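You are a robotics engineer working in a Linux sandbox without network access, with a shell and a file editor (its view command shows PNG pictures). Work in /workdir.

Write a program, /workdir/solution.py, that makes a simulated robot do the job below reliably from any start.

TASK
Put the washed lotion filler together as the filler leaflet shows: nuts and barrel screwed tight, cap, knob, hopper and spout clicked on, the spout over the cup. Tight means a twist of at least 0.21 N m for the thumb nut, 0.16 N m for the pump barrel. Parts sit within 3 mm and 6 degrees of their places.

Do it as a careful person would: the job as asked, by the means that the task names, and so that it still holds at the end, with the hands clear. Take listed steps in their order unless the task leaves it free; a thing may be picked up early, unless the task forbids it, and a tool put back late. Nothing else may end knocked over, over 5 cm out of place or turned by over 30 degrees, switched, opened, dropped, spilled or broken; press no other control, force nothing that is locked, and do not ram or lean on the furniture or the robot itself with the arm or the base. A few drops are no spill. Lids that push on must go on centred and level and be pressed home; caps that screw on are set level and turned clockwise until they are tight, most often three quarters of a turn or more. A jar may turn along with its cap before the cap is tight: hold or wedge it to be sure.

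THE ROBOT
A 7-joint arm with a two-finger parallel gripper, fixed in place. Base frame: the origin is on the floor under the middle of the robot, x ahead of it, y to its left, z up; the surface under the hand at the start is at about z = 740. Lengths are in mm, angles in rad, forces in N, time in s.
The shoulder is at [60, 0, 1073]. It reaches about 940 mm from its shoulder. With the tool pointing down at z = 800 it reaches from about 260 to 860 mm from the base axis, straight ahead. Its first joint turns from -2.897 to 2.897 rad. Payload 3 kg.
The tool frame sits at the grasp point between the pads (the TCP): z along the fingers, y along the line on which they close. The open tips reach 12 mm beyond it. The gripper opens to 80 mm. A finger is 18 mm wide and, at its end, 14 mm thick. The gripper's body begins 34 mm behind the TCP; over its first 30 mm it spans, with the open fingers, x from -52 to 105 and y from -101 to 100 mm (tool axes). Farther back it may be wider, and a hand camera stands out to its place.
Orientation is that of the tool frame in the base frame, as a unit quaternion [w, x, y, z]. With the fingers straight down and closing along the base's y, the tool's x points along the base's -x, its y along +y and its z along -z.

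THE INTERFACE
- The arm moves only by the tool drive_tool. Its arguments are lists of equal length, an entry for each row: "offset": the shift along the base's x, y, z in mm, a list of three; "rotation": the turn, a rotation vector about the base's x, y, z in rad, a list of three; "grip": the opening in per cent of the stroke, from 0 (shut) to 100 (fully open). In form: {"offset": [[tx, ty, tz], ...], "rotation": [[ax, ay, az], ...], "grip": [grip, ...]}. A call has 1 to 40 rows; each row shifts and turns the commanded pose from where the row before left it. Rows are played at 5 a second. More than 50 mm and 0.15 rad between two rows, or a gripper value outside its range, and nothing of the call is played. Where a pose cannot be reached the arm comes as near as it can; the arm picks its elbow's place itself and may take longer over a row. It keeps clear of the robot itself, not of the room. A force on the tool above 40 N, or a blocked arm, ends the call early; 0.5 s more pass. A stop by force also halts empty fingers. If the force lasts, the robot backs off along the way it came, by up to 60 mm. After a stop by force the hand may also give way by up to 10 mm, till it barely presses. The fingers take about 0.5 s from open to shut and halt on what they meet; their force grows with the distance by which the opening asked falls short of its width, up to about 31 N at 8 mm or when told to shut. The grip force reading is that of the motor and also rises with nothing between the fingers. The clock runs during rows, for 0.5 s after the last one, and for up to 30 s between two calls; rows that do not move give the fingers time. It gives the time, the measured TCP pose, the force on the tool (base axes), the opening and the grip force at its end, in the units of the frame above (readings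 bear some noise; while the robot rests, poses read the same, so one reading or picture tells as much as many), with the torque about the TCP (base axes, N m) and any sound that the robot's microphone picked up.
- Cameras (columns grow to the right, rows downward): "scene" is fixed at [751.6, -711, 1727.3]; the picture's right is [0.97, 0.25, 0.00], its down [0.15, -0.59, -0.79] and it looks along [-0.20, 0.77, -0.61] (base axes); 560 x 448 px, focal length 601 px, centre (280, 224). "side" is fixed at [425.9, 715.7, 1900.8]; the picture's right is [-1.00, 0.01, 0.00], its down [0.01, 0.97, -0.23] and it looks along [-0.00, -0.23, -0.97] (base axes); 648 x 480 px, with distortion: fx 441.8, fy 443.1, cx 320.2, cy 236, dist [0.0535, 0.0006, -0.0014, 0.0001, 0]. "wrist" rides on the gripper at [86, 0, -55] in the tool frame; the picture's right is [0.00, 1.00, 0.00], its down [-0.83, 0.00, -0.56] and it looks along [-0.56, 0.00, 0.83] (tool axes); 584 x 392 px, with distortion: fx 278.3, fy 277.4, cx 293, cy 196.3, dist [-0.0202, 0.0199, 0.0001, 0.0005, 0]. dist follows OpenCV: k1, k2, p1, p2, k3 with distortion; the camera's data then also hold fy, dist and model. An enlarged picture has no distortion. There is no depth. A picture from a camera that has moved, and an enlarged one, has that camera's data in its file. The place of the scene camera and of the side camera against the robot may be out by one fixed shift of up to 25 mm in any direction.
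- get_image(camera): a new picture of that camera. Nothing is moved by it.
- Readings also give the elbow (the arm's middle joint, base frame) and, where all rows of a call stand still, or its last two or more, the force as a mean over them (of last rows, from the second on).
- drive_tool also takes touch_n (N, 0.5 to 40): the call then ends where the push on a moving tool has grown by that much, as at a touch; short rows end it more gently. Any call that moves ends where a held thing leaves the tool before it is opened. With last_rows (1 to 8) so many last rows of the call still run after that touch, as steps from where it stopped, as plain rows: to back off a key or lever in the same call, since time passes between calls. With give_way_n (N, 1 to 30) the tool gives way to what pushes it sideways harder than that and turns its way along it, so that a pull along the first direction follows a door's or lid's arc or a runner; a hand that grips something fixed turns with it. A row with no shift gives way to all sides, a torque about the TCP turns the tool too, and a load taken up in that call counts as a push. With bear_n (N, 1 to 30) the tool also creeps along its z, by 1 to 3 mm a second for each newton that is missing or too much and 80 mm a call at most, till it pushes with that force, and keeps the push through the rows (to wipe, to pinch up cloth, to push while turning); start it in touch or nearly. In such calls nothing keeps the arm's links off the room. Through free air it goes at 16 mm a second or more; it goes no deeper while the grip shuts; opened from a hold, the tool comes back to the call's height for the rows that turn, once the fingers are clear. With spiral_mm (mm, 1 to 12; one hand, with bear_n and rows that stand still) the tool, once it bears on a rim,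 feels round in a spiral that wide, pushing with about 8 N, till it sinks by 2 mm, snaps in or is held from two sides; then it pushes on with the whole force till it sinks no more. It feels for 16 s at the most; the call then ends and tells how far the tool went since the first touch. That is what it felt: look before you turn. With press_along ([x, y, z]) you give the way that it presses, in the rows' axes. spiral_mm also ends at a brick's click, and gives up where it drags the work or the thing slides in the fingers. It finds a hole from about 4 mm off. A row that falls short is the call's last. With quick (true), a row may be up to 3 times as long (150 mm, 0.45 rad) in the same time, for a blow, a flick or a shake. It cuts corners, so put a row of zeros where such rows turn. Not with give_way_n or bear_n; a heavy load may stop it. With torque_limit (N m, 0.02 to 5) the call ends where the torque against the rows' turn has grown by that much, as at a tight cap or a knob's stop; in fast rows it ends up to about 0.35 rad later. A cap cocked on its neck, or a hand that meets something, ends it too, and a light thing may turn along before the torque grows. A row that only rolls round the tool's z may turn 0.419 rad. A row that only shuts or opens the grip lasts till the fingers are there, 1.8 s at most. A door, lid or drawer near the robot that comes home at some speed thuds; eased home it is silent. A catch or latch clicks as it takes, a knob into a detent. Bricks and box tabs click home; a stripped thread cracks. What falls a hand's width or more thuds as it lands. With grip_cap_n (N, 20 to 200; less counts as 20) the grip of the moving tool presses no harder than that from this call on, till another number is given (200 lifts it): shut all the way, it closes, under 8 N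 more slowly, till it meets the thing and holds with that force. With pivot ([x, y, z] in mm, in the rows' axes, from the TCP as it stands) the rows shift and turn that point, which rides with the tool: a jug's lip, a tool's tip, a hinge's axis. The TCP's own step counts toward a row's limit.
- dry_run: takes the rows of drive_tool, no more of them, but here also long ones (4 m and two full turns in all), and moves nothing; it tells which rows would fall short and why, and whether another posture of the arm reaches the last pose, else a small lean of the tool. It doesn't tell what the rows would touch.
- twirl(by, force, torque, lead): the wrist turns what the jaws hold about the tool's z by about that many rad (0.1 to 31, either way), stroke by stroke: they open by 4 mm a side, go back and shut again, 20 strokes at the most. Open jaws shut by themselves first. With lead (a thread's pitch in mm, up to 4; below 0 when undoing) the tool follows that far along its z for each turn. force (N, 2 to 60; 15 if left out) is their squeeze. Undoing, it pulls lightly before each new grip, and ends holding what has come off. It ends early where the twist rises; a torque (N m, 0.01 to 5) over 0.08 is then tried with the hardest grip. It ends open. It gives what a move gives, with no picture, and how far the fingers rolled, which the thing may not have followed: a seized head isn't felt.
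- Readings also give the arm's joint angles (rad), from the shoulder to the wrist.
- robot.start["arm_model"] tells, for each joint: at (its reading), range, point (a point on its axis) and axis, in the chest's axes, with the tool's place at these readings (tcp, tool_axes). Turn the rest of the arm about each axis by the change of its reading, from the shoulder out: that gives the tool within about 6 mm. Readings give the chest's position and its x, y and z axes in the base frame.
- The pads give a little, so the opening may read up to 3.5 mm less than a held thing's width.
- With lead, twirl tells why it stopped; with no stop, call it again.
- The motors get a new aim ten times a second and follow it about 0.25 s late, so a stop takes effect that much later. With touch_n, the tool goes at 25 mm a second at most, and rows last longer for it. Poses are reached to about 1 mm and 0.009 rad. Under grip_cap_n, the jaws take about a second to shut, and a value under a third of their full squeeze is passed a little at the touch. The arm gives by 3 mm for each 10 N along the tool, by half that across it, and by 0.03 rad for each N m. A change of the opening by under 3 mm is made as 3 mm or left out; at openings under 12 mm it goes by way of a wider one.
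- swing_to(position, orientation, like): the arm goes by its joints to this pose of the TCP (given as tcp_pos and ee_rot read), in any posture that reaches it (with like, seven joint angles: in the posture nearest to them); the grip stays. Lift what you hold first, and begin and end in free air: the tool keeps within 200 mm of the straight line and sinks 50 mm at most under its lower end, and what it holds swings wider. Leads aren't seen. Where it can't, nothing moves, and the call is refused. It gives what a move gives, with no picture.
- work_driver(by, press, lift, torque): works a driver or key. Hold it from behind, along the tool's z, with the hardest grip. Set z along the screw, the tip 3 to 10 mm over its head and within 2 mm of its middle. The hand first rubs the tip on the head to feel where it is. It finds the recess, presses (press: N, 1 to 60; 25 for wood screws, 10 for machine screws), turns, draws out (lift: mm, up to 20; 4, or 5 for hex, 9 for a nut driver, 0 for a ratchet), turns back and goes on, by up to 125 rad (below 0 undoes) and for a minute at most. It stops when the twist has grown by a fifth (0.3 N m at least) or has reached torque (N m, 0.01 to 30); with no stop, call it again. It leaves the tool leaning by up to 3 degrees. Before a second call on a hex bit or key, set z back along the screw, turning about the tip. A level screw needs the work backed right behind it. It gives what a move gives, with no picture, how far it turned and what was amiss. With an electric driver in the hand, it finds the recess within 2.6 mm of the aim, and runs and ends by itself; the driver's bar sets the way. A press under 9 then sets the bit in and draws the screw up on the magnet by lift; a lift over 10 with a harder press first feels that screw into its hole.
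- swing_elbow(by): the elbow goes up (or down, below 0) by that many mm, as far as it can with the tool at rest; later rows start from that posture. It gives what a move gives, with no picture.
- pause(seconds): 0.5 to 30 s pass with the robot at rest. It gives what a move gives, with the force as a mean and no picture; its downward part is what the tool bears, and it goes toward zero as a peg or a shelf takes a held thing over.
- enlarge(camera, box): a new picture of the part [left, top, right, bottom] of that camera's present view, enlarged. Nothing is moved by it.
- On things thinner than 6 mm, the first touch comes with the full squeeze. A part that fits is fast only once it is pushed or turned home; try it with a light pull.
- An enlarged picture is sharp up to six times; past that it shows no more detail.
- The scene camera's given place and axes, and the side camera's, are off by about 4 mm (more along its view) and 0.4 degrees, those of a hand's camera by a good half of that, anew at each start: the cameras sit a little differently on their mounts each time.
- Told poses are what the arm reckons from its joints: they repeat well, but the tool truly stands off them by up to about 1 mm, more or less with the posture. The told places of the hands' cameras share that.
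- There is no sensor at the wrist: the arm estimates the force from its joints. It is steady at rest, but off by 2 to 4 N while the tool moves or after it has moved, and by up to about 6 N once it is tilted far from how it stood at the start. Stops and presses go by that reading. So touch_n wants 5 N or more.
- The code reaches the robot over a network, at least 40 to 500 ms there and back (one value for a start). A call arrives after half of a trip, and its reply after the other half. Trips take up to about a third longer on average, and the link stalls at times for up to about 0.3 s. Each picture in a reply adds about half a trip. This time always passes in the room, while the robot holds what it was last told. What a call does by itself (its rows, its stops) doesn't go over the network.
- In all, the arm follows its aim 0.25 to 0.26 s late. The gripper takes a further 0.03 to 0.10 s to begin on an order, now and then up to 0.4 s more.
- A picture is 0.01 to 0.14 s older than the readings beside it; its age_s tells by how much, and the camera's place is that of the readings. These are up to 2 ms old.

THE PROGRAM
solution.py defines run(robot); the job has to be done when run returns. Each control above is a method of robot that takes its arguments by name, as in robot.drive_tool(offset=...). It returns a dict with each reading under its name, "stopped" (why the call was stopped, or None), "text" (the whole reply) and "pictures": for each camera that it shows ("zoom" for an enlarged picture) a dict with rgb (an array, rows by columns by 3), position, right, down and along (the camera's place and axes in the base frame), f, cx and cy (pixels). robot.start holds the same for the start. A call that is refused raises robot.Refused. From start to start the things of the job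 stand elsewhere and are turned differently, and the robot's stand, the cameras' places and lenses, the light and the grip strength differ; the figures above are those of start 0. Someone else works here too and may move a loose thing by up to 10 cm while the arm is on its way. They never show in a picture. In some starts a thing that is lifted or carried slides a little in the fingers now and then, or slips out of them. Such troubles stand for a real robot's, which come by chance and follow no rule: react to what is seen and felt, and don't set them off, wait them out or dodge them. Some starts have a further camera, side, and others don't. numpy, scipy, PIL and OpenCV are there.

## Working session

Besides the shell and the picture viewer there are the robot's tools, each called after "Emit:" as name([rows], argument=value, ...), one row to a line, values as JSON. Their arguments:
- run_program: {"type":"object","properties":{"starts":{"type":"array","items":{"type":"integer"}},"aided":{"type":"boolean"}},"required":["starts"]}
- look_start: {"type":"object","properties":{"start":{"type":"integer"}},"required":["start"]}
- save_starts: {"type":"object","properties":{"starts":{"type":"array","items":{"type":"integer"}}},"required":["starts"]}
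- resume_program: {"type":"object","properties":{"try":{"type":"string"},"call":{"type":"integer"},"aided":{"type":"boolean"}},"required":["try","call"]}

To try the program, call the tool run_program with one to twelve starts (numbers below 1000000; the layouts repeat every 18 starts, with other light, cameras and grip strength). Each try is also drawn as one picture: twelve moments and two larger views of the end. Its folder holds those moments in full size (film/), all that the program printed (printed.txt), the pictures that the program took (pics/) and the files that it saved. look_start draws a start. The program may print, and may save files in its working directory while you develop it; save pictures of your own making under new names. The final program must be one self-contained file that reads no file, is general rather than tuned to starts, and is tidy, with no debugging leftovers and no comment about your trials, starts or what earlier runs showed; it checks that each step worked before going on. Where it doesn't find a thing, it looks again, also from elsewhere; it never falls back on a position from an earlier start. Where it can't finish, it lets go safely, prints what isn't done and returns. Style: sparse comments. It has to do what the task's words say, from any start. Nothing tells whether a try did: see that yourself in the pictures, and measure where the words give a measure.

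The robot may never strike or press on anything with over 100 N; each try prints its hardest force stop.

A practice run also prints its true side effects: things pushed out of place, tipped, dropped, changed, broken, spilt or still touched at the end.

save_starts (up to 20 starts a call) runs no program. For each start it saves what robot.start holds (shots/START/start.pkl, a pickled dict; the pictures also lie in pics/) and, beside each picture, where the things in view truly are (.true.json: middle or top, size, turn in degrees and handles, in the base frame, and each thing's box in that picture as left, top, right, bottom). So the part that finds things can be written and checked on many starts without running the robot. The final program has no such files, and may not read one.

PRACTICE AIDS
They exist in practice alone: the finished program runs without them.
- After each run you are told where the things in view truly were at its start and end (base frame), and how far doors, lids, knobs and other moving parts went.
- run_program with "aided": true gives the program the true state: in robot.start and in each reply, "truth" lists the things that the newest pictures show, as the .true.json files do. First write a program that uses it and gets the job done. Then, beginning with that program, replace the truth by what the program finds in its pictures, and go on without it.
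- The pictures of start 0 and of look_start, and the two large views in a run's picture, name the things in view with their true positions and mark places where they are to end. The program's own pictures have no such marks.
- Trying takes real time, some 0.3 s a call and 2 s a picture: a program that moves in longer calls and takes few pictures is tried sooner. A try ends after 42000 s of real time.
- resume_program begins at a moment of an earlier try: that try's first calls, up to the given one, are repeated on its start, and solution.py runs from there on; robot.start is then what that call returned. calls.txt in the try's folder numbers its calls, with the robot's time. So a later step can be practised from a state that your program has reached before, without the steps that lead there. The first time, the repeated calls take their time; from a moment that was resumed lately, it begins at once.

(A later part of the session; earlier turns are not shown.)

```bash
cd /workdir; ls; ls src dev; wc -l src/*.py
```

```text
dev
mont.py
old
pics
runs
shots
solution.py
src
start0
tab.py
dev:
aimtest.py
brief.py
build.py
c2.py
collect.py
diag.py
dims.py
drop.py
dv.py
falltest.py
findtest.py
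handfit.py
harness.py
job.py
layouts.py
lib1.py
lib2.py
mkscenes.py
mounts.pkl
mounts2.pkl
p.sh
plantest.py
proptest.py
pushdiag.py
pushtest.py
scenes.pkl
sheet.py
slidetest.py
spoutstat.py
stripstat.py
sub.py
topview.py
x0.py
x1.py
x2.py
x3.py
x4.py
x5.py

src:
00_head.py
10_shape.py
20_parts.py
30_fit.py
35_find.py
40_arm.py
50_scene.py
60_plan.py
70_work.py
80_job.py
   106 src/00_head.py
   155 src/10_shape.py
   132 src/20_parts.py
   204 src/30_fit.py
   132 src/35_find.py
   233 src/40_arm.py
   213 src/50_scene.py
   372 src/60_plan.py
   431 src/70_work.py
   197 src/80_job.py
  2175 total
```

```bash
cd /workdir; cat src/00_head.py src/10_shape.py src/20_parts.py
```

```text
"""Assemble the hand lotion filler in the order of its leaflet.

Every part is found by fitting its known shape to pictures of the wrist camera, gripped where
a model of the hand and arm has room, measured again in the fingers, and set down by feel.
"""
import contextlib
import copy
import functools
import itertools

import cv2
import numpy as np
from scipy.spatial import ConvexHull, cKDTree
from scipy.spatial.transform import Rotation

TABLE = 740.0
TRAY = TABLE + 5.0
EX, EY, EZ = np.eye(3)


class Failed(Exception):
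    """A step did not work out."""


# Fits and plans that have nothing to go on end in one of the other errors.
TROUBLES = (Failed, ValueError, LookupError, ArithmeticError)


# ---------------------------------------------------------------- geometry

def unit(v):
    v = np.asarray(v, float)
    return v / np.maximum(np.linalg.norm(v, axis=-1, keepdims=True), 1e-12)


def rot(v):
    return Rotation.from_rotvec(np.asarray(v, float)).as_matrix()


def rotvec(R):
    return Rotation.from_matrix(R).as_rotvec()


def pose(p=(0, 0, 0), R=np.eye(3)):
    T = np.eye(4)
    T[:3, :3], T[:3, 3] = R, p
    return T


def inv(T):
    return pose(-T[:3, :3].T @ T[:3, 3], T[:3, :3].T)


def apply(T, points):
    return np.asarray(points, float) @ T[:3, :3].T + T[:3, 3]


def shifted(T, d):
    return pose(T[:3, 3] + d, T[:3, :3])


def backed(tool, distance):
    return shifted(tool, -distance * tool[:3, 2])


def turned(T, w, about=None):
    """T turned by the rotation vector w about a point (its own origin by default)."""
    c = T[:3, 3] if about is None else np.asarray(about, float)
    R = rot(w)
    return pose(c + R @ (T[:3, 3] - c), R @ T[:3, :3])


def heading(angle):
    return np.array([np.cos(angle), np.sin(angle), 0.0])


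def bearing(v):
    return float(np.arctan2(v[1], v[0]))


def wrap(angle):
    return (angle + np.pi) % (2 * np.pi) - np.pi


def angle_between(a, b):
    return float(np.arctan2(np.linalg.norm(np.cross(a, b)), np.dot(a, b)))


def tilt_of(T):
    return angle_between(T[:3, 2], EZ)


def swing(a, b):
    """The shortest rotation vector that takes direction a to direction b."""
    return unit(np.cross(a, b)) * angle_between(a, b)


def across(axis):
    u = unit(np.cross(axis, EX if abs(axis[0]) < 0.9 else EY))
    return u, np.cross(axis, u)


def fingers_down(yaw, lean=0.0):
    """Tool axes with the camera looking towards yaw; lean > 0 swings the fingertips that way."""
    return rot(EZ * yaw) @ rot(-EY * lean) @ np.diag([-1.0, 1.0, -1.0])

# ---------------------------------------------------------------- shapes

SIDES = 20


class Shape:
    """A part as convex solids (for hiding and clearance) and as edges (for fitting).

    An edge of negative weight is the bright streak by which a polished tube shows from afar.
    From close by that streak can pass for an outline, so fits start from each of the turns.
    """

    def __init__(self, tint="grey"):
        self.tint, self.tints, self.bore, self.turns = tint, [], 0.0, (0.0,)
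        self.faces = np.zeros((0, SIDES + 2, 4))
        self.skin = np.zeros((0, 3))
        self.edges = np.zeros((0, 7))
        self.limbs = []

    def paint(self, tint):
        self.tint = tint
        return self

    def _solid(self, normals, through, skin):
        self.tints.append(self.tint)
        planes = np.c_[normals, -np.sum(normals * through, axis=1)]
        self.faces = np.concatenate([self.faces, np.resize(planes, (1, SIDES + 2, 4))])
        self.skin = np.concatenate([self.skin, skin])
        return self

    def line(self, a, b, weight=1.0, step=3.0):
        a, b = np.asarray(a, float), np.asarray(b, float)
        n = int(np.clip(np.linalg.norm(b - a) / step + 0.37, 3, 36))
        t = (np.arange(n)[:, None] + 0.5) / n
        rows = np.c_[a + t * (b - a), np.tile(unit(b - a), (n, 1)), np.full(n, weight)]
        self.edges = np.concatenate([self.edges, rows])
        return self

    def ring(self, centre, r, axis=EZ, weight=1.0):
        u, v = across(axis)
        n = 20 if r < 6.7 else 32 if r < 13.3 else 48
        t = np.arange(n)[:, None] * 2 * np.pi / n
        rows = np.c_[centre + r * (np.cos(t) * u + np.sin(t) * v), np.cos(t) * v - np.sin(t) * u, np.full(n, weight)]
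        self.edges = np.concatenate([self.edges, rows])
        return self

    def outline(self, corners, weight=1.0):
        for a, b in zip(corners, corners[1:] + corners[:1]):
            self.line(a, b, weight)
        return self

    def cone(self, a, b, ra, rb, weight=1.0):
        a, b = np.asarray(a, float), np.asarray(b, float)
        axis, length = unit(b - a), np.linalg.norm(b - a)
        u, v = across(axis)
        t = np.arange(SIDES)[:, None] * 2 * np.pi / SIDES
        out = np.cos(t) * u + np.sin(t) * v
        normals = np.vstack([unit(out * length + axis * (ra - rb)), -axis, axis])
        through = np.vstack([a + out * ra * np.cos(np.pi / SIDES), a, b])
        skin = [a + s * (b - a) + out[::1 if ra + rb > 13 else 2] * (ra + s * (rb - ra))
                for s in np.linspace(0, 1, int(length / 7) + 2)]
        if weight and length > 2.2:
            self.limbs.append((a, b, ra, rb, weight))
        return self._solid(normals, through, np.vstack(skin + [a, b]))

    def box(self, low, high, T=np.eye(4), weight=0.0):
        low, high = np.asarray(low, float), np.asarray(high, float)
        axes = [np.linspace(a, b, int((b - a) / 8) + 2) for a, b in zip(low, high)]
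        grid = np.stack(np.meshgrid(*axes, indexing="ij"), -1).reshape(-1, 3)
        grid = grid[np.any((grid == low) | (grid == high), axis=1)]
        if weight:
            corners = [(low[0], low[1]), (high[0], low[1]), (high[0], high[1]), (low[0], high[1])]
            self.outline([(x, y, high[2]) for x, y in corners], weight)
            self.outline([(x, y, low[2]) for x, y in corners], weight * 0.3)
            if high[2] - low[2] > 12:
                for x, y in corners:
                    self.line((x, y, low[2]), (x, y, high[2]), weight)
        normals = np.vstack([-np.eye(3), np.eye(3)]) @ T[:3, :3].T
        return self._solid(normals, apply(T, [low] * 3 + [high] * 3), apply(T, grid))

    def lathe(self, profile, at=(0, 0), limbs=1.0):
        """A body of revolution from rows of (radius, height, weight of the ring there)."""
        for (r0, z0, _), (r1, z1, _) in zip(profile, profile[1:]):
            if z1 > z0:
                self.cone((*at, z0), (*at, z1), r0, r1, limbs)
        for r, z, weight in profile:
            if weight:
                self.ring(np.array([*at, z]), r, weight=weight)
        return self

    def add(self, other, offset):
        self.faces = np.concatenate([self.faces, other.faces - np.eye(4)[3] * (other.faces[..., :3] @ offset)[..., None]])
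        self.skin = np.concatenate([self.skin, other.skin + offset])
        self.edges = np.concatenate([self.edges, other.edges + np.r_[offset, np.zeros(4)]])
        self.limbs += [(a + offset, b + offset, *rest) for a, b, *rest in other.limbs]
        return self

    def contour(self, eye):
        """Edge points, tangents and weights, with the outlines of round sides seen from eye."""
        sides = Shape()
        for a, b, ra, rb, weight in self.limbs:
            axis, length = unit(b - a), np.linalg.norm(b - a)
            h = (eye - a) @ axis
            out = eye - a - h * axis
            c = (ra + (rb - ra) * h / length) / max(np.linalg.norm(out), 1e-6)
            if abs(c) < 0.98:
                out = unit(out)
                side = np.sqrt(1 - c * c) * np.cross(axis, out)
                streak = weight < 0 and np.linalg.norm(eye - a) > 260
                for d in (c * out + side, c * out - side):
                    sides.line(a + ra * d, b + rb * d, weight if weight > 0 else 0.2 if streak else 0.7, step=2.0)
                if streak:
                    sides.line(a + ra * out, b + rb * out, weight, step=2.0)
        return np.concatenate([self.edges, sides.edges])

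    def crossings(self, points, eye, grow=-0.25):
        """For each solid, the share of each point's way to eye at which it leaves the solid, or 0."""
        shares = np.zeros((len(self.faces), len(points)))
        for k, planes in enumerate(self.faces):
            at = points @ planes[:, :3].T + planes[:, 3] - grow
            end = planes[:, :3] @ eye + planes[:, 3] - grow
            t = at / np.where(at == end, 1e-9, at - end)
            enter = np.where(at > 0, np.where(end > 0, 2.0, t), 0.0).max(axis=1)
            leave = np.where((at <= 0) & (end > 0), t, 1.0).min(axis=1)
            shares[k] = leave * (enter < leave)
        return shares

    def hides(self, points, eye, grow=-0.25):
        return self.crossings(points, eye, grow).any(axis=0)

    def hull(self):
        return ConvexHull(self.skin).equations

    def middle(self):
        return (self.skin.min(axis=0) + self.skin.max(axis=0)) / 2

    def balance(self):
        return self.skin.mean(axis=0)

    def rested(self, T, floor):
        """The pose T tipped onto the side that is under its middle, and set down at the height floor."""
        normals = self.hull[:, :3]
        side = normals[np.argmax(normals @ T[2, :3] / (normals @ self.balance + self.hull[:, 3]))]
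        T = turned(T, swing(T[:3, :3] @ side, -EZ), apply(T, self.middle))
        return shifted(T, EZ * (floor - apply(T, self.skin)[:, 2].min()))

    def distance(self, points):
        """A lower bound on each point's distance from the shape, below zero inside it."""
        flat = self.faces.reshape(-1, 4).astype(np.float32)
        d = flat[:, :3] @ np.asarray(points, np.float32).T + flat[:, 3:]
        return d.reshape(len(self.faces), SIDES + 2, -1).max(axis=1).min(axis=0)

# ---------------------------------------------------------------- the parts (mm; origin under the middle, z up)

STUD_X, PORT_X, ROW_Y = 100.0, 55.0, 40.0
RING = np.array([55.0, -35.0])
PLATE = 11.0


def base_shape():
    s = Shape("white").box([-125, -75, 0], [125, 75, 9.4])
    s.outline([(-124.4, -74.4, 9.7), (124.4, -74.4, 9.7), (124.4, 74.4, 9.7), (-124.4, 74.4, 9.7)], 0.4)
    s.outline([(-100, -60, 11.1), (0, -60, 11.1), (0, -30, 11.1), (-100, -30, 11.1)])
    for x in (-STUD_X, STUD_X):
        s.lathe([(4, 10, 0), (4, 73.5, 0.3), (2.75, 75, 0.6)], (x, ROW_Y))
    for r, z, weight in ((26.4, 15.3, 0.7), (27.2, 16.6, 0.7), (30.5, 16.6, 0.7)):
        s.ring(np.array([*RING, z]), r, weight=weight)
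    s.skin = np.vstack([s.skin, s.edges[-48:, :3]])
    return s


def strip_shape(tint, height, holes):
    s = Shape(tint).box([-115, -25, 0], [115, 25, height], weight=1.0)
    for x, r in holes:
        for side in {x, -x}:
            s.ring(np.array([side, 0, height]), r)
    return s


def cover_shape():
    s = strip_shape("white", 10.4, [(STUD_X, 4.6)])
    for tint, x, r, top in (("green", -PORT_X, 12, 22.5), ("grey", 0, 14.1, 22.5), ("gold", PORT_X, 8, 26.5)):
        s.paint(tint).lathe([(r, 10.4, 0.5), (r, top - 1.2, 0.3), (r - 1, top, 0.3), (3.7, top, 1)], (x, 0))
    return s


def barrel_shape():
    s = Shape().lathe([(18.7, 0, 1), (18.7, 16, 0)])
    s.bore = 16.3
    s.paint("cream").lathe([(19, 16, 1), (19, 94.3, 0.7), (15.7, 95, 0.3), (14.4, 93.8, 0.5)])
    for z in range(28, 79, 10):
        s.ring(EZ * z, 19.05, weight=0.4)
    return s.ring(np.zeros(3), 15.2, weight=0.5)


def spout_shape():
    s = Shape("brass").lathe([(12, 0, 1), (12, 30.1, 1), (4.8, 34.6, 0.3)], limbs=1.5)
    s.balance, s.turns = np.array([0, -14, 25.0]), (0.0, -0.05, 0.05, -0.11, 0.11)
    s.ring(np.zeros(3), 8.6, weight=0.4).paint("grey")
    quarter = np.linspace(0, np.pi / 2, 4)
    path = [(0, 0, 34.6)] + [(0, 12.5 * (np.cos(t) - 1), 49.6 + 12.5 * np.sin(t)) for t in quarter]
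    path += [(0, -62.5 - 12.5 * np.sin(t), 49.6 + 12.5 * np.cos(t)) for t in quarter] + [(0, -75, 36)]
    for a, b in zip(path, path[1:]):
        s.cone(a, b, 4.5, 4.5, -1.5)
    return s.ring(np.array([0, -75, 36.0]), 4.5)


def tray_shape():
    s = Shape().box([-142, -157, -2], [142, 157, 3])
    s.skin = s.skin[:0]
    for side in (1, -1):
        T = pose(R=np.diag([side, side, 1.0]))
        s.box([142, -160, 8.5], [145, 160, 9], T).box([-145, 157, 8.5], [145, 160, 9], T)
        for x, y in ((144.6, 159.5), (141.7, 156.6)):
            s.line((side * x, -148, 9.3), (side * x, 148, 9.3)).line((-133, side * y, 9.3), (133, side * y, 9.3))
    return s


def rack_shape():
    """The pegs and the piston's socket on one of the trays."""
    s = Shape()
    for at, r, top in (((92, 114), 7.5, 19), ((-92, 110), 11, 18), ((0, 10), 17, 13)):
        s.lathe([(r, 5, 0), (r, top, 1)], at)
    return s


def lathe(tint, *profile):
    return Shape(tint).lathe(profile)


SHAPES = {
    "base": base_shape(),
    "block": strip_shape("white", 28, [(STUD_X, 4.7), (PORT_X, 12), (0, 6.9)]),
    "valve": lathe("blue", (10.3, 0, 0), (11.3, 2, 0.6), (11.3, 7, 1), (6, 9, 1), (6, 28, 0.6), (5.1, 29, 0.6)),
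    "gasket": strip_shape("red", 4.1, [(STUD_X, 4.6), (PORT_X, 7.9), (0, 7.9)]),
    "cover": cover_shape(),
    "nut": lathe("black", (10, 0, 0), (10, 5, 0), (14.7, 5.3, 0.3), (14.7, 16, 0.3), (14.25, 17, 0.8), (4.4, 17, 1.5)),
    "barrel": barrel_shape(),
    "piston": lathe("grey", (14, 0, 0.3), (14, 18.7, 1), (5, 18.7, 0.3), (5, 133.8, 0.5), (3.8, 135, 1)),
    "cap": lathe("black", (20.1, 0, 0.7), (22.5, 0, 1), (22.5, 17, 0.6), (21.6, 18, 0.6), (5.75, 18, 1.5)),
    "collar": lathe("gold", (12, 0, 1), (12, 16.1, 1), (6.35, 16.1, 1)),
    "knob": lathe("red", (10, 0, 0.2), (10, 11.4, 0), (16, 11.4, 1), (16, 23.4, 1), (13.25, 27, 1)),
    "cup": lathe("grey", (25.5, 0, 1), (25.9, 22, 1), (23.8, 22, 1)),
    "spout": spout_shape(),
    "hopper": lathe("green", (16, 0, 1), (16, 16, 0)).paint("grey").lathe([(16, 16, 1), (29, 42, 0), (29, 110, 0.4), (27.8, 110, 1.6)]),
    "lid": lathe("green", (27, 0, 0), (27, 7, 0), (29.5, 7, 0.5), (29.5, 10.3, 1), (9, 14, 0.6), (9, 29, 0.6), (8, 30, 0.6)),
    "tray": tray_shape(),
    "rack": rack_shape(),
    "rails": Shape().box([-88, -82, 5], [-76, 82, 13]).box([76, -82, 5], [88, 82, 13]),
}
# The parts that go over both studs, with the heights of their undersides and tops in the stack.
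STRIPS = {"block": (PLATE, 39), "gasket": (39, 43.1), "cover": (43.1, 53.5)}
FIXTURES = ("tray 1", "tray 2", "rack", "rails")
# How many turns about its axis leave a part looking the same; the round ones are tried in 24.
SYMMETRY = {**dict.fromkeys(SHAPES, 24), "base": 1, "cover": 1, "spout": 1, "block": 2, "gasket": 2, "tray": 2}

# The hand in tool axes: low corner, high corner, pitch about the box's middle.
HAND = [((-21, -102, -52), (21, 102, -35), 0), ((-25, -103, -70), (25, 103, -52), 0),
        ((-29, -103, -88), (29, 103, -70), 0), ((-32, -103, -127), (32, 103, -88), 0),
        ((-44, -44, -165), (44, 44, -102), 0), ((-32, -105, -150), (32, 105, -100), 0),
        ((-53, -17, -89), (-25, 17, -46), 0), ((81, -13, -79), (107, 13, -53), -0.6),
        ((27, -6, -87), (93, 6, -75), -0.44)]
FINGER = [((-9, 0, -7), (9, 14.5, 12)), ((-10.5, 7, -13), (10.5, 19, -5)),
          ((-10.5, 10, -22), (10.5, 25, -13)), ((-10.5, 1, -40), (10.5, 27, -22))]


@functools.lru_cache(None)
def finger_shape(opening):
    s = Shape()
    for side in (1, -1):
        for low, high in FINGER:
            s.box(low, high, pose([0, side * opening / 2, 0], np.diag([side, side, 1.0])))
    return s


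def pad_shape(opening):
    """The edges of the finger pads that the wrist camera sees."""
    s = Shape()
    for side in (1, -1):
        for a, b in (((8.5, 9.4, -5.8), (8.5, 9.4, 7.7)), ((8.5, 3, 8.7), (8.5, 12, 8.7)),
                     ((-8.5, 3, -6.8), (-8.5, 7, -6.8)), ((7.5, 8.05, -6.8), (-7.5, 8.05, -6.8))):
            s.line(*(np.array([x, side * (opening / 2 + y), z + 1.3]) for x, y, z in (a, b)), step=0.7)
    return s
```

```bash
cd /workdir; cat src/30_fit.py src/35_find.py
```

```text
# ---------------------------------------------------------------- fitting shapes to pictures

LINEAR = (((np.arange(256) + 14) / 269) ** 2.4).astype(np.float32)


class View:
    """One undistorted picture of the wrist camera, with the tool pose at which it was taken."""

    def __init__(self, picture, tool, mount, opening):
        self.rgb = np.ascontiguousarray(picture["rgb"])
        self.f = float(picture["f"])
        self.centre = np.array([picture["cx"], picture["cy"]], float) - 0.5
        self.size = np.array(self.rgb.shape[1::-1])
        self.tool, self.mount, self.opening, self.loads = tool, mount, opening, []
        self.light = cv2.GaussianBlur(LINEAR[self.rgb], (0, 0), 0.9)

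    @property
    def camera(self):
        return self.tool @ self.mount

    def project(self, points):
        v = apply(inv(self.camera), points)
        return self.centre + self.f * v[..., :2] / np.maximum(v[..., 2:], 1e-3)

    def scale(self, point):
        """Pixels per millimetre at a point."""
        return self.f / max(apply(inv(self.camera), point)[2], 20.0)

    def inside(self, pixels, margin=2):
        return np.all((pixels > margin) & (pixels < self.size - 1 - margin), axis=-1)

    def rays(self, pixels):
        pixels = np.asarray(pixels, float)
        v = np.concatenate([(pixels - self.centre) / self.f, np.ones(pixels.shape[:-1] + (1,))], -1)
        return v @ self.camera[:3, :3].T

    def on_plane(self, pixels, z):
        eye, d = self.camera[:3, 3], self.rays(pixels)
        return eye + d * (z - eye[2]) / np.minimum(d[..., 2:], -1e-3)

    def hidden(self, points, others=(), fingers=True):
        eye = self.camera[:3, 3]
        hidden = ~self.inside(self.project(points))
        blockers = [(shape, T, 0.6) for shape, T in others] + [(shape, self.tool @ T, 1.5) for shape, T in self.loads]
        if fingers:
            blockers.append((finger_shape(round(self.opening)), self.tool, 0.8))
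        for shape, T, grow in blockers:
            back = inv(T)
            hidden |= shape.hides(apply(back, points), apply(back, eye), grow)
        return hidden


def sample(image, pixels):
    """Bilinear samples of an image at an array of pixel places."""
    flat = np.ascontiguousarray(pixels, np.float32).reshape(-1, 2)
    n = len(flat)
    if not n:
        return np.zeros(pixels.shape[:-1] + image.shape[2:], image.dtype)
    grid = np.resize(flat, (n // 512 + 1, 512, 2))
    out = cv2.remap(image, grid, None, cv2.INTER_LINEAR, borderMode=cv2.BORDER_REPLICATE)
    return out.reshape((-1,) + image.shape[2:])[:n].reshape(pixels.shape[:-1] + image.shape[2:])


class Trace:
    """The visible edge points of a shape in one view, and the picture's edges next to them."""

    def __init__(self, view, shape, T, others=(), fingers=True):
        self.view = view
        eye = apply(inv(T), view.camera[:3, 3])
        rows = shape.contour(eye)
        rows = rows[~shape.hides(rows[:, :3], eye)]
        rows[:, 6] *= np.linalg.norm(np.cross(rows[:, 3:6], unit(eye - rows[:, :3])), axis=1)
        self.total = np.abs(rows[:, 6]).sum()
        rows = rows[~view.hidden(apply(T, rows[:, :3]), others, fingers)]
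        self.points, self.weight, self.streak = rows[:, :3], np.abs(rows[:, 6]), rows[:, 6] < 0
        self.pixels = view.project(apply(T, self.points))
        self.along = unit(view.project(apply(T, self.points + 0.1 * rows[:, 3:6])) - self.pixels)
        self.normal, self.stride = self.along[:, ::-1] * [1, -1], np.where(self.streak, 3.0, 1.0)
        self.scale = view.scale(apply(T, shape.edges[:, :3].mean(axis=0)))

    def profile(self, reach):
        """Slope of the light, and its contrast, along each normal from -reach to reach strides."""
        s = np.arange(-reach - 1, reach + 2)[None, :, None, None] * self.stride[:, None, None, None]
        t = np.array([-2.0, 0.0, 2.0])[None, None, :, None]
        places = self.pixels[:, None, None] + s * self.normal[:, None, None] + t * self.along[:, None, None]
        light = sample(self.view.light, places).mean(axis=2)
        slope = (light[:, 2:] - light[:, :-2]) / 2
        level = light[:, 1:-1] * 0.7 + light[:, 1:-1].mean(axis=-1, keepdims=True) * 0.3 + 0.004
        slope, contrast = np.linalg.norm(slope, axis=-1), 56 * np.linalg.norm(slope / level ** 0.78, axis=-1)
        if self.streak.any():
            beside = np.array([-4.0, -1.3, 0, 1.3, 4.0])[:, None] * self.scale * self.normal[self.streak, None, None]
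            light = np.log(sample(self.view.light, places[self.streak, 1:-1, 1:2] + beside).mean(axis=-1) + 0.02)
            slope[self.streak] = light @ [-0.5, 0.33, 0.34, 0.33, -0.5]
            contrast[self.streak] = 25 * (light[..., 1:4].mean(axis=-1) - light[..., [0, 4]].max(axis=-1))
        return slope, contrast

    def search(self, reach):
        """Keep the three best edges within reach (pixels) of each point."""
        reach = int(np.ceil(reach)) + 1
        g, contrast = self.profile(reach)
        left, mid, right = g[:, :-2], g[:, 1:-1], g[:, 2:]
        peak = np.where((mid > left) & (mid >= right) & (contrast[:, 1:-1] > 1.5), contrast[:, 1:-1], 0.0)
        fine = 0.5 * (left - right) / np.minimum(left - 2 * mid + right, -1e-9)
        place = np.arange(1 - reach, reach) + np.clip(fine, -0.5, 0.5)
        best = np.argsort(-peak, axis=1)[:, :3]
        strength = np.take_along_axis(peak, best, 1)
        self.found = np.take_along_axis(place, best, 1)
        self.trust = strength / (strength + 4) * np.sqrt(strength / np.maximum(strength[:, :1], 1e-6))

    def offsets(self, T):
        moved = self.view.project(apply(T, self.points))
        return np.sum((moved - self.pixels) * self.normal, axis=1) / self.stride

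    def match(self, offsets, width):
        """Each point's miss to its likeliest edge, and the weight of that match."""
        miss = self.found - offsets[:, None]
        likely = self.trust / (1 + (miss / width) ** 2) ** 2
        k = np.argmax(likely, axis=1)[:, None]
        return np.take_along_axis(miss, k, 1)[:, 0], np.take_along_axis(likely, k, 1)[:, 0] * self.weight


def settle(traces, offsets_at, slack, start, width, rounds=4):
    """Robust Gauss-Newton on parameters x, each held to zero as tightly as its slack says."""
    x, slack = np.array(start, float), np.asarray(slack, float)
    free = np.flatnonzero(slack > 0)
    here = offsets_at(x)
    steps = np.minimum(slack, 1.0) * 1e-3
    slopes = [offsets_at(x + steps[k] * np.eye(len(x))[k]) for k in free]
    J = [np.stack([(s[i] - here[i]) / steps[k] for k, s in zip(free, slopes)], 1) for i in range(len(traces))]
    dx = np.zeros(len(free))
    for _ in range(rounds):
        H, g = np.diag(1 / slack[free] ** 2), -(x[free] + dx) / slack[free] ** 2
        for trace, at, j in zip(traces, here, J):
            miss, weight = trace.match(at + j @ dx, max(width * trace.scale, 0.8))
            weight = weight * 0.25 / (1 + (0.12 * trace.scale) ** 2)
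            H, g = H + (j.T * weight) @ j, g + j.T @ (weight * miss)
        dx = dx + np.linalg.solve(H, g)
    x[free] += dx
    return x


class Fit:
    def __init__(self, T, score, seen):
        self.T, self.score, self.seen = T, score, seen


def nudge(T, x, centre, axes=np.eye(3)):
    return shifted(turned(T, axes @ x[3:6], centre), axes @ x[:3])


def judge(shape, T, views, others=(), fingers=True):
    """The share of the shape's visible edges that the pictures bear out, and how much is visible."""
    hit = count = total = 0.0
    for view in views:
        trace = Trace(view, shape, T, others, fingers)
        total += trace.total
        if len(trace.points):
            width = max(0.45 * trace.scale, 1.45)
            trace.search(2 * width)
            near = np.exp(-0.5 * (trace.found / width) ** 2) * np.minimum(trace.trust / 0.55, 1.0)
            hit += near.max(axis=1) @ trace.weight
            count += trace.weight.sum()
    return Fit(T, hit / max(count, 12.0), count / max(total, 1e-6))


def fit_shape(shape, T, views, slack, others=(), reach=(3.0, 1.5, 0.8, 0.5), axes=np.eye(3), centre=None, hop=0.0):
    """Refine the pose T; slack says how far it may shift (mm) and turn (rad) along axes.

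    A poor fit is begun anew from a hop to each side.
    """
    centre = apply(T, shape.edges[:, :3].mean(axis=0)) if centre is None else centre

    def refine(T, x=np.zeros(6), reach=reach):
        for r in reach:
            traces = [Trace(view, shape, nudge(T, x, centre, axes), others) for view in views]
            traces = [t for t in traces if len(t.points) > 5]
            if not traces:
                break
            for t in traces:
                t.search(max(1.3 * r * t.scale, 2.5))
            x = settle(traces, lambda x: [t.offsets(nudge(T, x, centre, axes)) for t in traces], slack, x, 0.6 * r)
        return judge(shape, nudge(T, x, centre, axes), views, others)

    fits = [refine(T @ pose(R=rot(EZ * turn))) for turn in shape.turns]
    if hop and max(fit.score for fit in fits) < 0.75:
        fits += [refine(T, side * hop * np.eye(6)[k], reach[-3:]) for k in range(3) if slack[k] >= 1 for side in (1, -1)]
    return max(fits, key=lambda fit: fit.score + 0.02 * (fit is fits[0]))


def calibrate(mount, views):
    """Correct the camera's mount, which all views share, by views of the finger pads; tells how well they fit."""
    first, x = mount.copy(), np.zeros(6)

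    def offsets(x, traces):
        mount[:] = nudge(first, x, first[:3, 3])
        return [trace.offsets(trace.view.tool) for trace in traces]

    for r in (5, 3, 2, 1.2, 0.8, 0.5, 0.35):
        traces = [Trace(view, pad_shape(view.opening), view.tool, fingers=False) for view in views]
        for t in traces:
            t.search(max(1.3 * r * t.scale, 2.5))
        x = settle(traces, lambda x: offsets(x, traces), [3.0] * 3 + [0.005] * 3, x, 0.6 * r)
        offsets(x, [])
    return np.mean([judge(pad_shape(view.opening), view.tool, [view], fingers=False).score for view in views])
# ---------------------------------------------------------------- finding parts anywhere in a picture

# Ranges of log(red / green), log(blue / green) and brightness.
TINTS = {"grey": ((-0.13, 0.06), (-0.08, 0.15), (0.0, 1.0)), "white": ((-0.1, 0.06), (-0.07, 0.09), (0.7, 1.0)),
         "black": ((-0.13, 0.06), (-0.04, 0.16), (0.0, 0.55)), "cream": ((-0.05, 0.09), (-0.25, -0.04), (0.45, 1.0)),
         "gold": ((0.0, 0.3), (-2.0, -0.2), (0.3, 1.0)), "red": ((0.28, 2.0), (-0.22, 0.15), (0.3, 1.0)),
         "green": ((-2.0, -0.2), (-2.0, -0.07), (0.2, 1.0)), "blue": ((-2.0, -0.18), (0.15, 2.0), (0.4, 1.0)),
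         "brass": ((0.0, 0.6), (-4.0, -0.48), (0.25, 1.0))}


class Features:
    """A picture from above as edge pixels, a field of edge directions (complex, angles doubled), and colours."""

    def __init__(self, view):
        self.view = view
        shade = view.light ** (1 / 2.4)
        self.colour = np.dstack([np.log(shade[..., [0, 2]] / shade[..., 1:2]), shade.max(axis=2)])
        gx, gy = (cv2.Sobel(np.log(shade + 0.15), cv2.CV_32F, *order) / 8 for order in ((1, 0), (0, 1)))
        field = -((gx - 1j * gy) ** 2).sum(axis=2) * np.exp(2j * bearing(view.camera[:3, 0]))
        field, size = np.dstack([field.real, field.imag]).astype(np.float32), np.abs(field)[..., None].astype(np.float32)
        self.field = cv2.GaussianBlur(field / (size + 0.02 ** 2), (0, 0), 1.0)
        self.field[[0, -1]] = self.field[:, [0, -1]] = 0
        ys, xs = np.nonzero(cv2.Canny(np.int16(gx * 2000), np.int16(gy * 2000), 36, 60))
        gentle = cv2.GaussianBlur(field / np.sqrt(size + 1e-9), (0, 0), 2.5)[ys, xs] @ [1, 1j]
        strongest = np.argsort(-np.abs(gentle))[:12000:2]
        self.pixels, self.yaws = np.c_[xs, ys][strongest], np.angle(gentle[strongest]) / 2

    def at(self, image, points, rows):
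        """Samples of the image at points laid out at each row's place and yaw."""
        x, y, z = points.T
        o = np.zeros(len(points))
        terms = np.array([[o + 1, o, o], [o, o + 1, o], [o, o, o + 1], [x, y, o], [-y, x, o], [o, o, z]])
        camera = self.view.camera
        terms = np.einsum("kim,ij->kjm", terms, camera[:3, :3]).reshape(6, -1).astype(np.float32)
        factors = np.c_[rows[:, :3] - camera[:3, 3], np.cos(rows[:, 3]), np.sin(rows[:, 3]), np.ones(len(rows))]
        u, v, w = np.split(factors.astype(np.float32) @ terms, 3, axis=1)
        w = np.float32(self.view.f) / np.maximum(w, 1)
        cx, cy = np.float32(self.view.centre)
        return cv2.remap(image, u * w + cx, v * w + cy, cv2.INTER_LINEAR, borderMode=cv2.BORDER_REPLICATE)


class Pattern:
    """What a part looks like from above when it rests in a certain way."""

    def __init__(self, kind, R):
        shape = SHAPES[kind]
        rest = pose(-R @ shape.middle, R)
        self.rest = rest = shape.rested(rest, 0.0) if R[2, 2] < 0.9 else np.eye(4)
        self.symmetry = SYMMETRY[kind] if abs(R[2, 2]) > 0.9 else 1
        skin = apply(rest, shape.skin)
        eye = apply(inv(rest), skin.mean(axis=0) + EZ * 500)
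        rows = shape.contour(eye)
        rows = rows[~shape.hides(rows[:, :3], eye)]
        rows[:, 6] = np.where(rows[:, 6] < 0, 0.8, rows[:, 6])
        points, along = apply(rest, rows[:, :3]), rows[:, 3:6] @ rest[:3, :3].T
        total = np.cumsum(rows[:, 6] * (np.abs(along[:, 2]) < 0.7))
        chosen = np.searchsorted(total, (np.arange(80) + 0.5) / 80 * total[-1])
        self.points, self.yaws = points[chosen], np.arctan2(along[chosen, 1], along[chosen, 0])
        strong = np.flatnonzero(rows[chosen, 6] >= 0.9 * rows[chosen, 6].max())
        self.anchors = strong[np.linspace(0, len(strong) - 1, 2 if self.symmetry > 2 else 7).astype(int)]
        ground = np.random.default_rng(0).uniform(skin.min(axis=0), skin.max(axis=0), (1500, 3)) * [1, 1, 0] - EZ
        shares = shape.crossings(apply(inv(rest), ground), eye, -1.3)
        spots = ground + shares.max(axis=0)[:, None] * (apply(rest, eye) - ground)
        walls = np.linalg.norm(apply(inv(rest), spots)[:, :2], axis=1) > shape.bore
        tints = np.where(shares.any(axis=0) & walls, np.array(shape.tints)[shares.argmax(axis=0)], "")
        groups = [np.resize(np.flatnonzero(tints == tint), 6) for tint in sorted(set(tints) - {""})]
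        self.spots = spots[np.concatenate(groups)]
        self.ranges = np.array([TINTS[tint] for tint in tints[np.concatenate(groups)]])

    def tinted(self, features, rows):
        """How well the colours agree with the part laid at each row's place and yaw, from 0 to 1."""
        colour = features.at(features.colour, self.spots, rows)
        beyond = np.maximum(self.ranges[..., 0] - colour, colour - self.ranges[..., 1]) / [0.1, 0.1, 0.2]
        return np.clip(1 - beyond.max(axis=2), 0, 1).reshape(len(rows), -1, 6).mean(axis=2).prod(axis=1)

    def edged(self, features, rows, every=1):
        """How well the edges agree, likewise."""
        field = features.at(features.field, self.points[::every], rows).view(np.complex64)[..., 0]
        return np.real((field * np.exp(-2j * self.yaws[::every]).astype(np.complex64)).mean(axis=1) * np.exp(-2j * rows[:, 3]))

    def proposals(self, features, floor):
        """Rows of place, yaw, colour score and score: each edge pixel proposes the part with an edge there."""
        found = []
        for (x, y, z), yaw in zip(self.points[self.anchors], self.yaws[self.anchors]):
            on, yaws = features.view.on_plane(features.pixels, floor + z), features.yaws - yaw
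            back = (x + 1j * y) * np.exp(1j * yaws)
            rows = np.vstack([np.c_[on - np.c_[side * back.real, side * back.imag, z + 0 * yaws], yaws + turn]
                              for side, turn in ((1, 0), (-1, np.pi))])
            found.append(rows[np.argsort(-self.edged(features, rows, 7))[:200]])
        rows = np.vstack(found)
        tinted = 0.3 + 0.7 * self.tinted(features, rows)
        return np.c_[rows, tinted, tinted * self.edged(features, rows)]

    def peaks(self, pictures, floor):
        """Poses with their colour scores and scores, from the likeliest on."""
        rows = np.vstack([self.proposals(features, floor) for features in pictures])
        rows = rows[np.argsort(-rows[:, 5])]
        while len(rows) and rows[0, 5] > 0.25:
            yield pose(rows[0, :3], rot(EZ * rows[0, 3])) @ self.rest, rows[0, 4], rows[0, 5]
            alike = np.abs(wrap((rows[:, 3] - rows[0, 3]) * self.symmetry)) < 0.4 * self.symmetry
            rows = rows[~alike | (np.linalg.norm(rows[:, :2] - rows[0, :2], axis=1) > 12)]


@functools.lru_cache(None)
def patterns(kind, usual):
    """The ways in which a part is usually found, or else those in which it may have fallen."""
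    tips = [0, 1, -1] if kind == "spout" else [0, 1] if kind in ("barrel", "hopper") else [0]
    if not usual:
        tips = [] if kind in ("base", "tray", "spout", "gasket") else [2] if len(tips) > 1 else [1, 2]
    axis = EX if kind in STRIPS else EY
    return [Pattern(kind, rot(axis * tip * np.pi / 2)) for tip in tips]


def propped(shape, T, views):
    """The pose near T in which a strip most likely leans on something, bred from random ones by their edges."""
    rng, pictures = np.random.default_rng(0), [Features(view) for view in views]
    rows = shape.edges[shape.edges[:, 6] >= 1][::4]
    ends = np.vstack([rows[:, :3], rows[:, :3] + rows[:, 3:6]]) - shape.middle
    x = np.array([[*apply(T, shape.middle)[:2], TRAY, bearing(T[:3, 0]), 0, 0]])
    for blur, spread in ((8, 1), (6, 0.4), (5, 0.3), (4, 0.2), (3, 0.15), (3, 0.08), (2, 0.04)):
        x = np.resize(x, (6000, 6))
        x[200:] += spread * rng.normal(size=x[200:].shape) * [30, 30, 6, 0.12, 0.45, 0.15]
        x[:, 4:] = np.clip(x[:, 4:], [-1, -0.3], [1, 0.3])
        R, score = Rotation.from_euler("ZYX", x[:, 3:]).as_matrix(), np.zeros(len(x))
        middles = x[:, :3] - EZ * (R[:, 2] @ (shape.skin - shape.middle).T).min(axis=1, keepdims=True)
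        for picture in pictures:
            at, ahead = np.split(picture.view.project(middles[:, None] + ends @ R.swapaxes(1, 2)), 2, axis=1)
            along = unit(ahead - at) @ [1, 1j] * np.exp(-1j * bearing(picture.view.camera[:3, 0]))
            score += np.real(sample(cv2.GaussianBlur(picture.field, (0, 0), blur), at) @ [1, 1j] * along ** 2).mean(axis=1)
        best = np.argsort(-score)[:200]
        x = x[best]
    return pose(middles[best[0]] - R[best[0]] @ shape.middle, R[best[0]])
```

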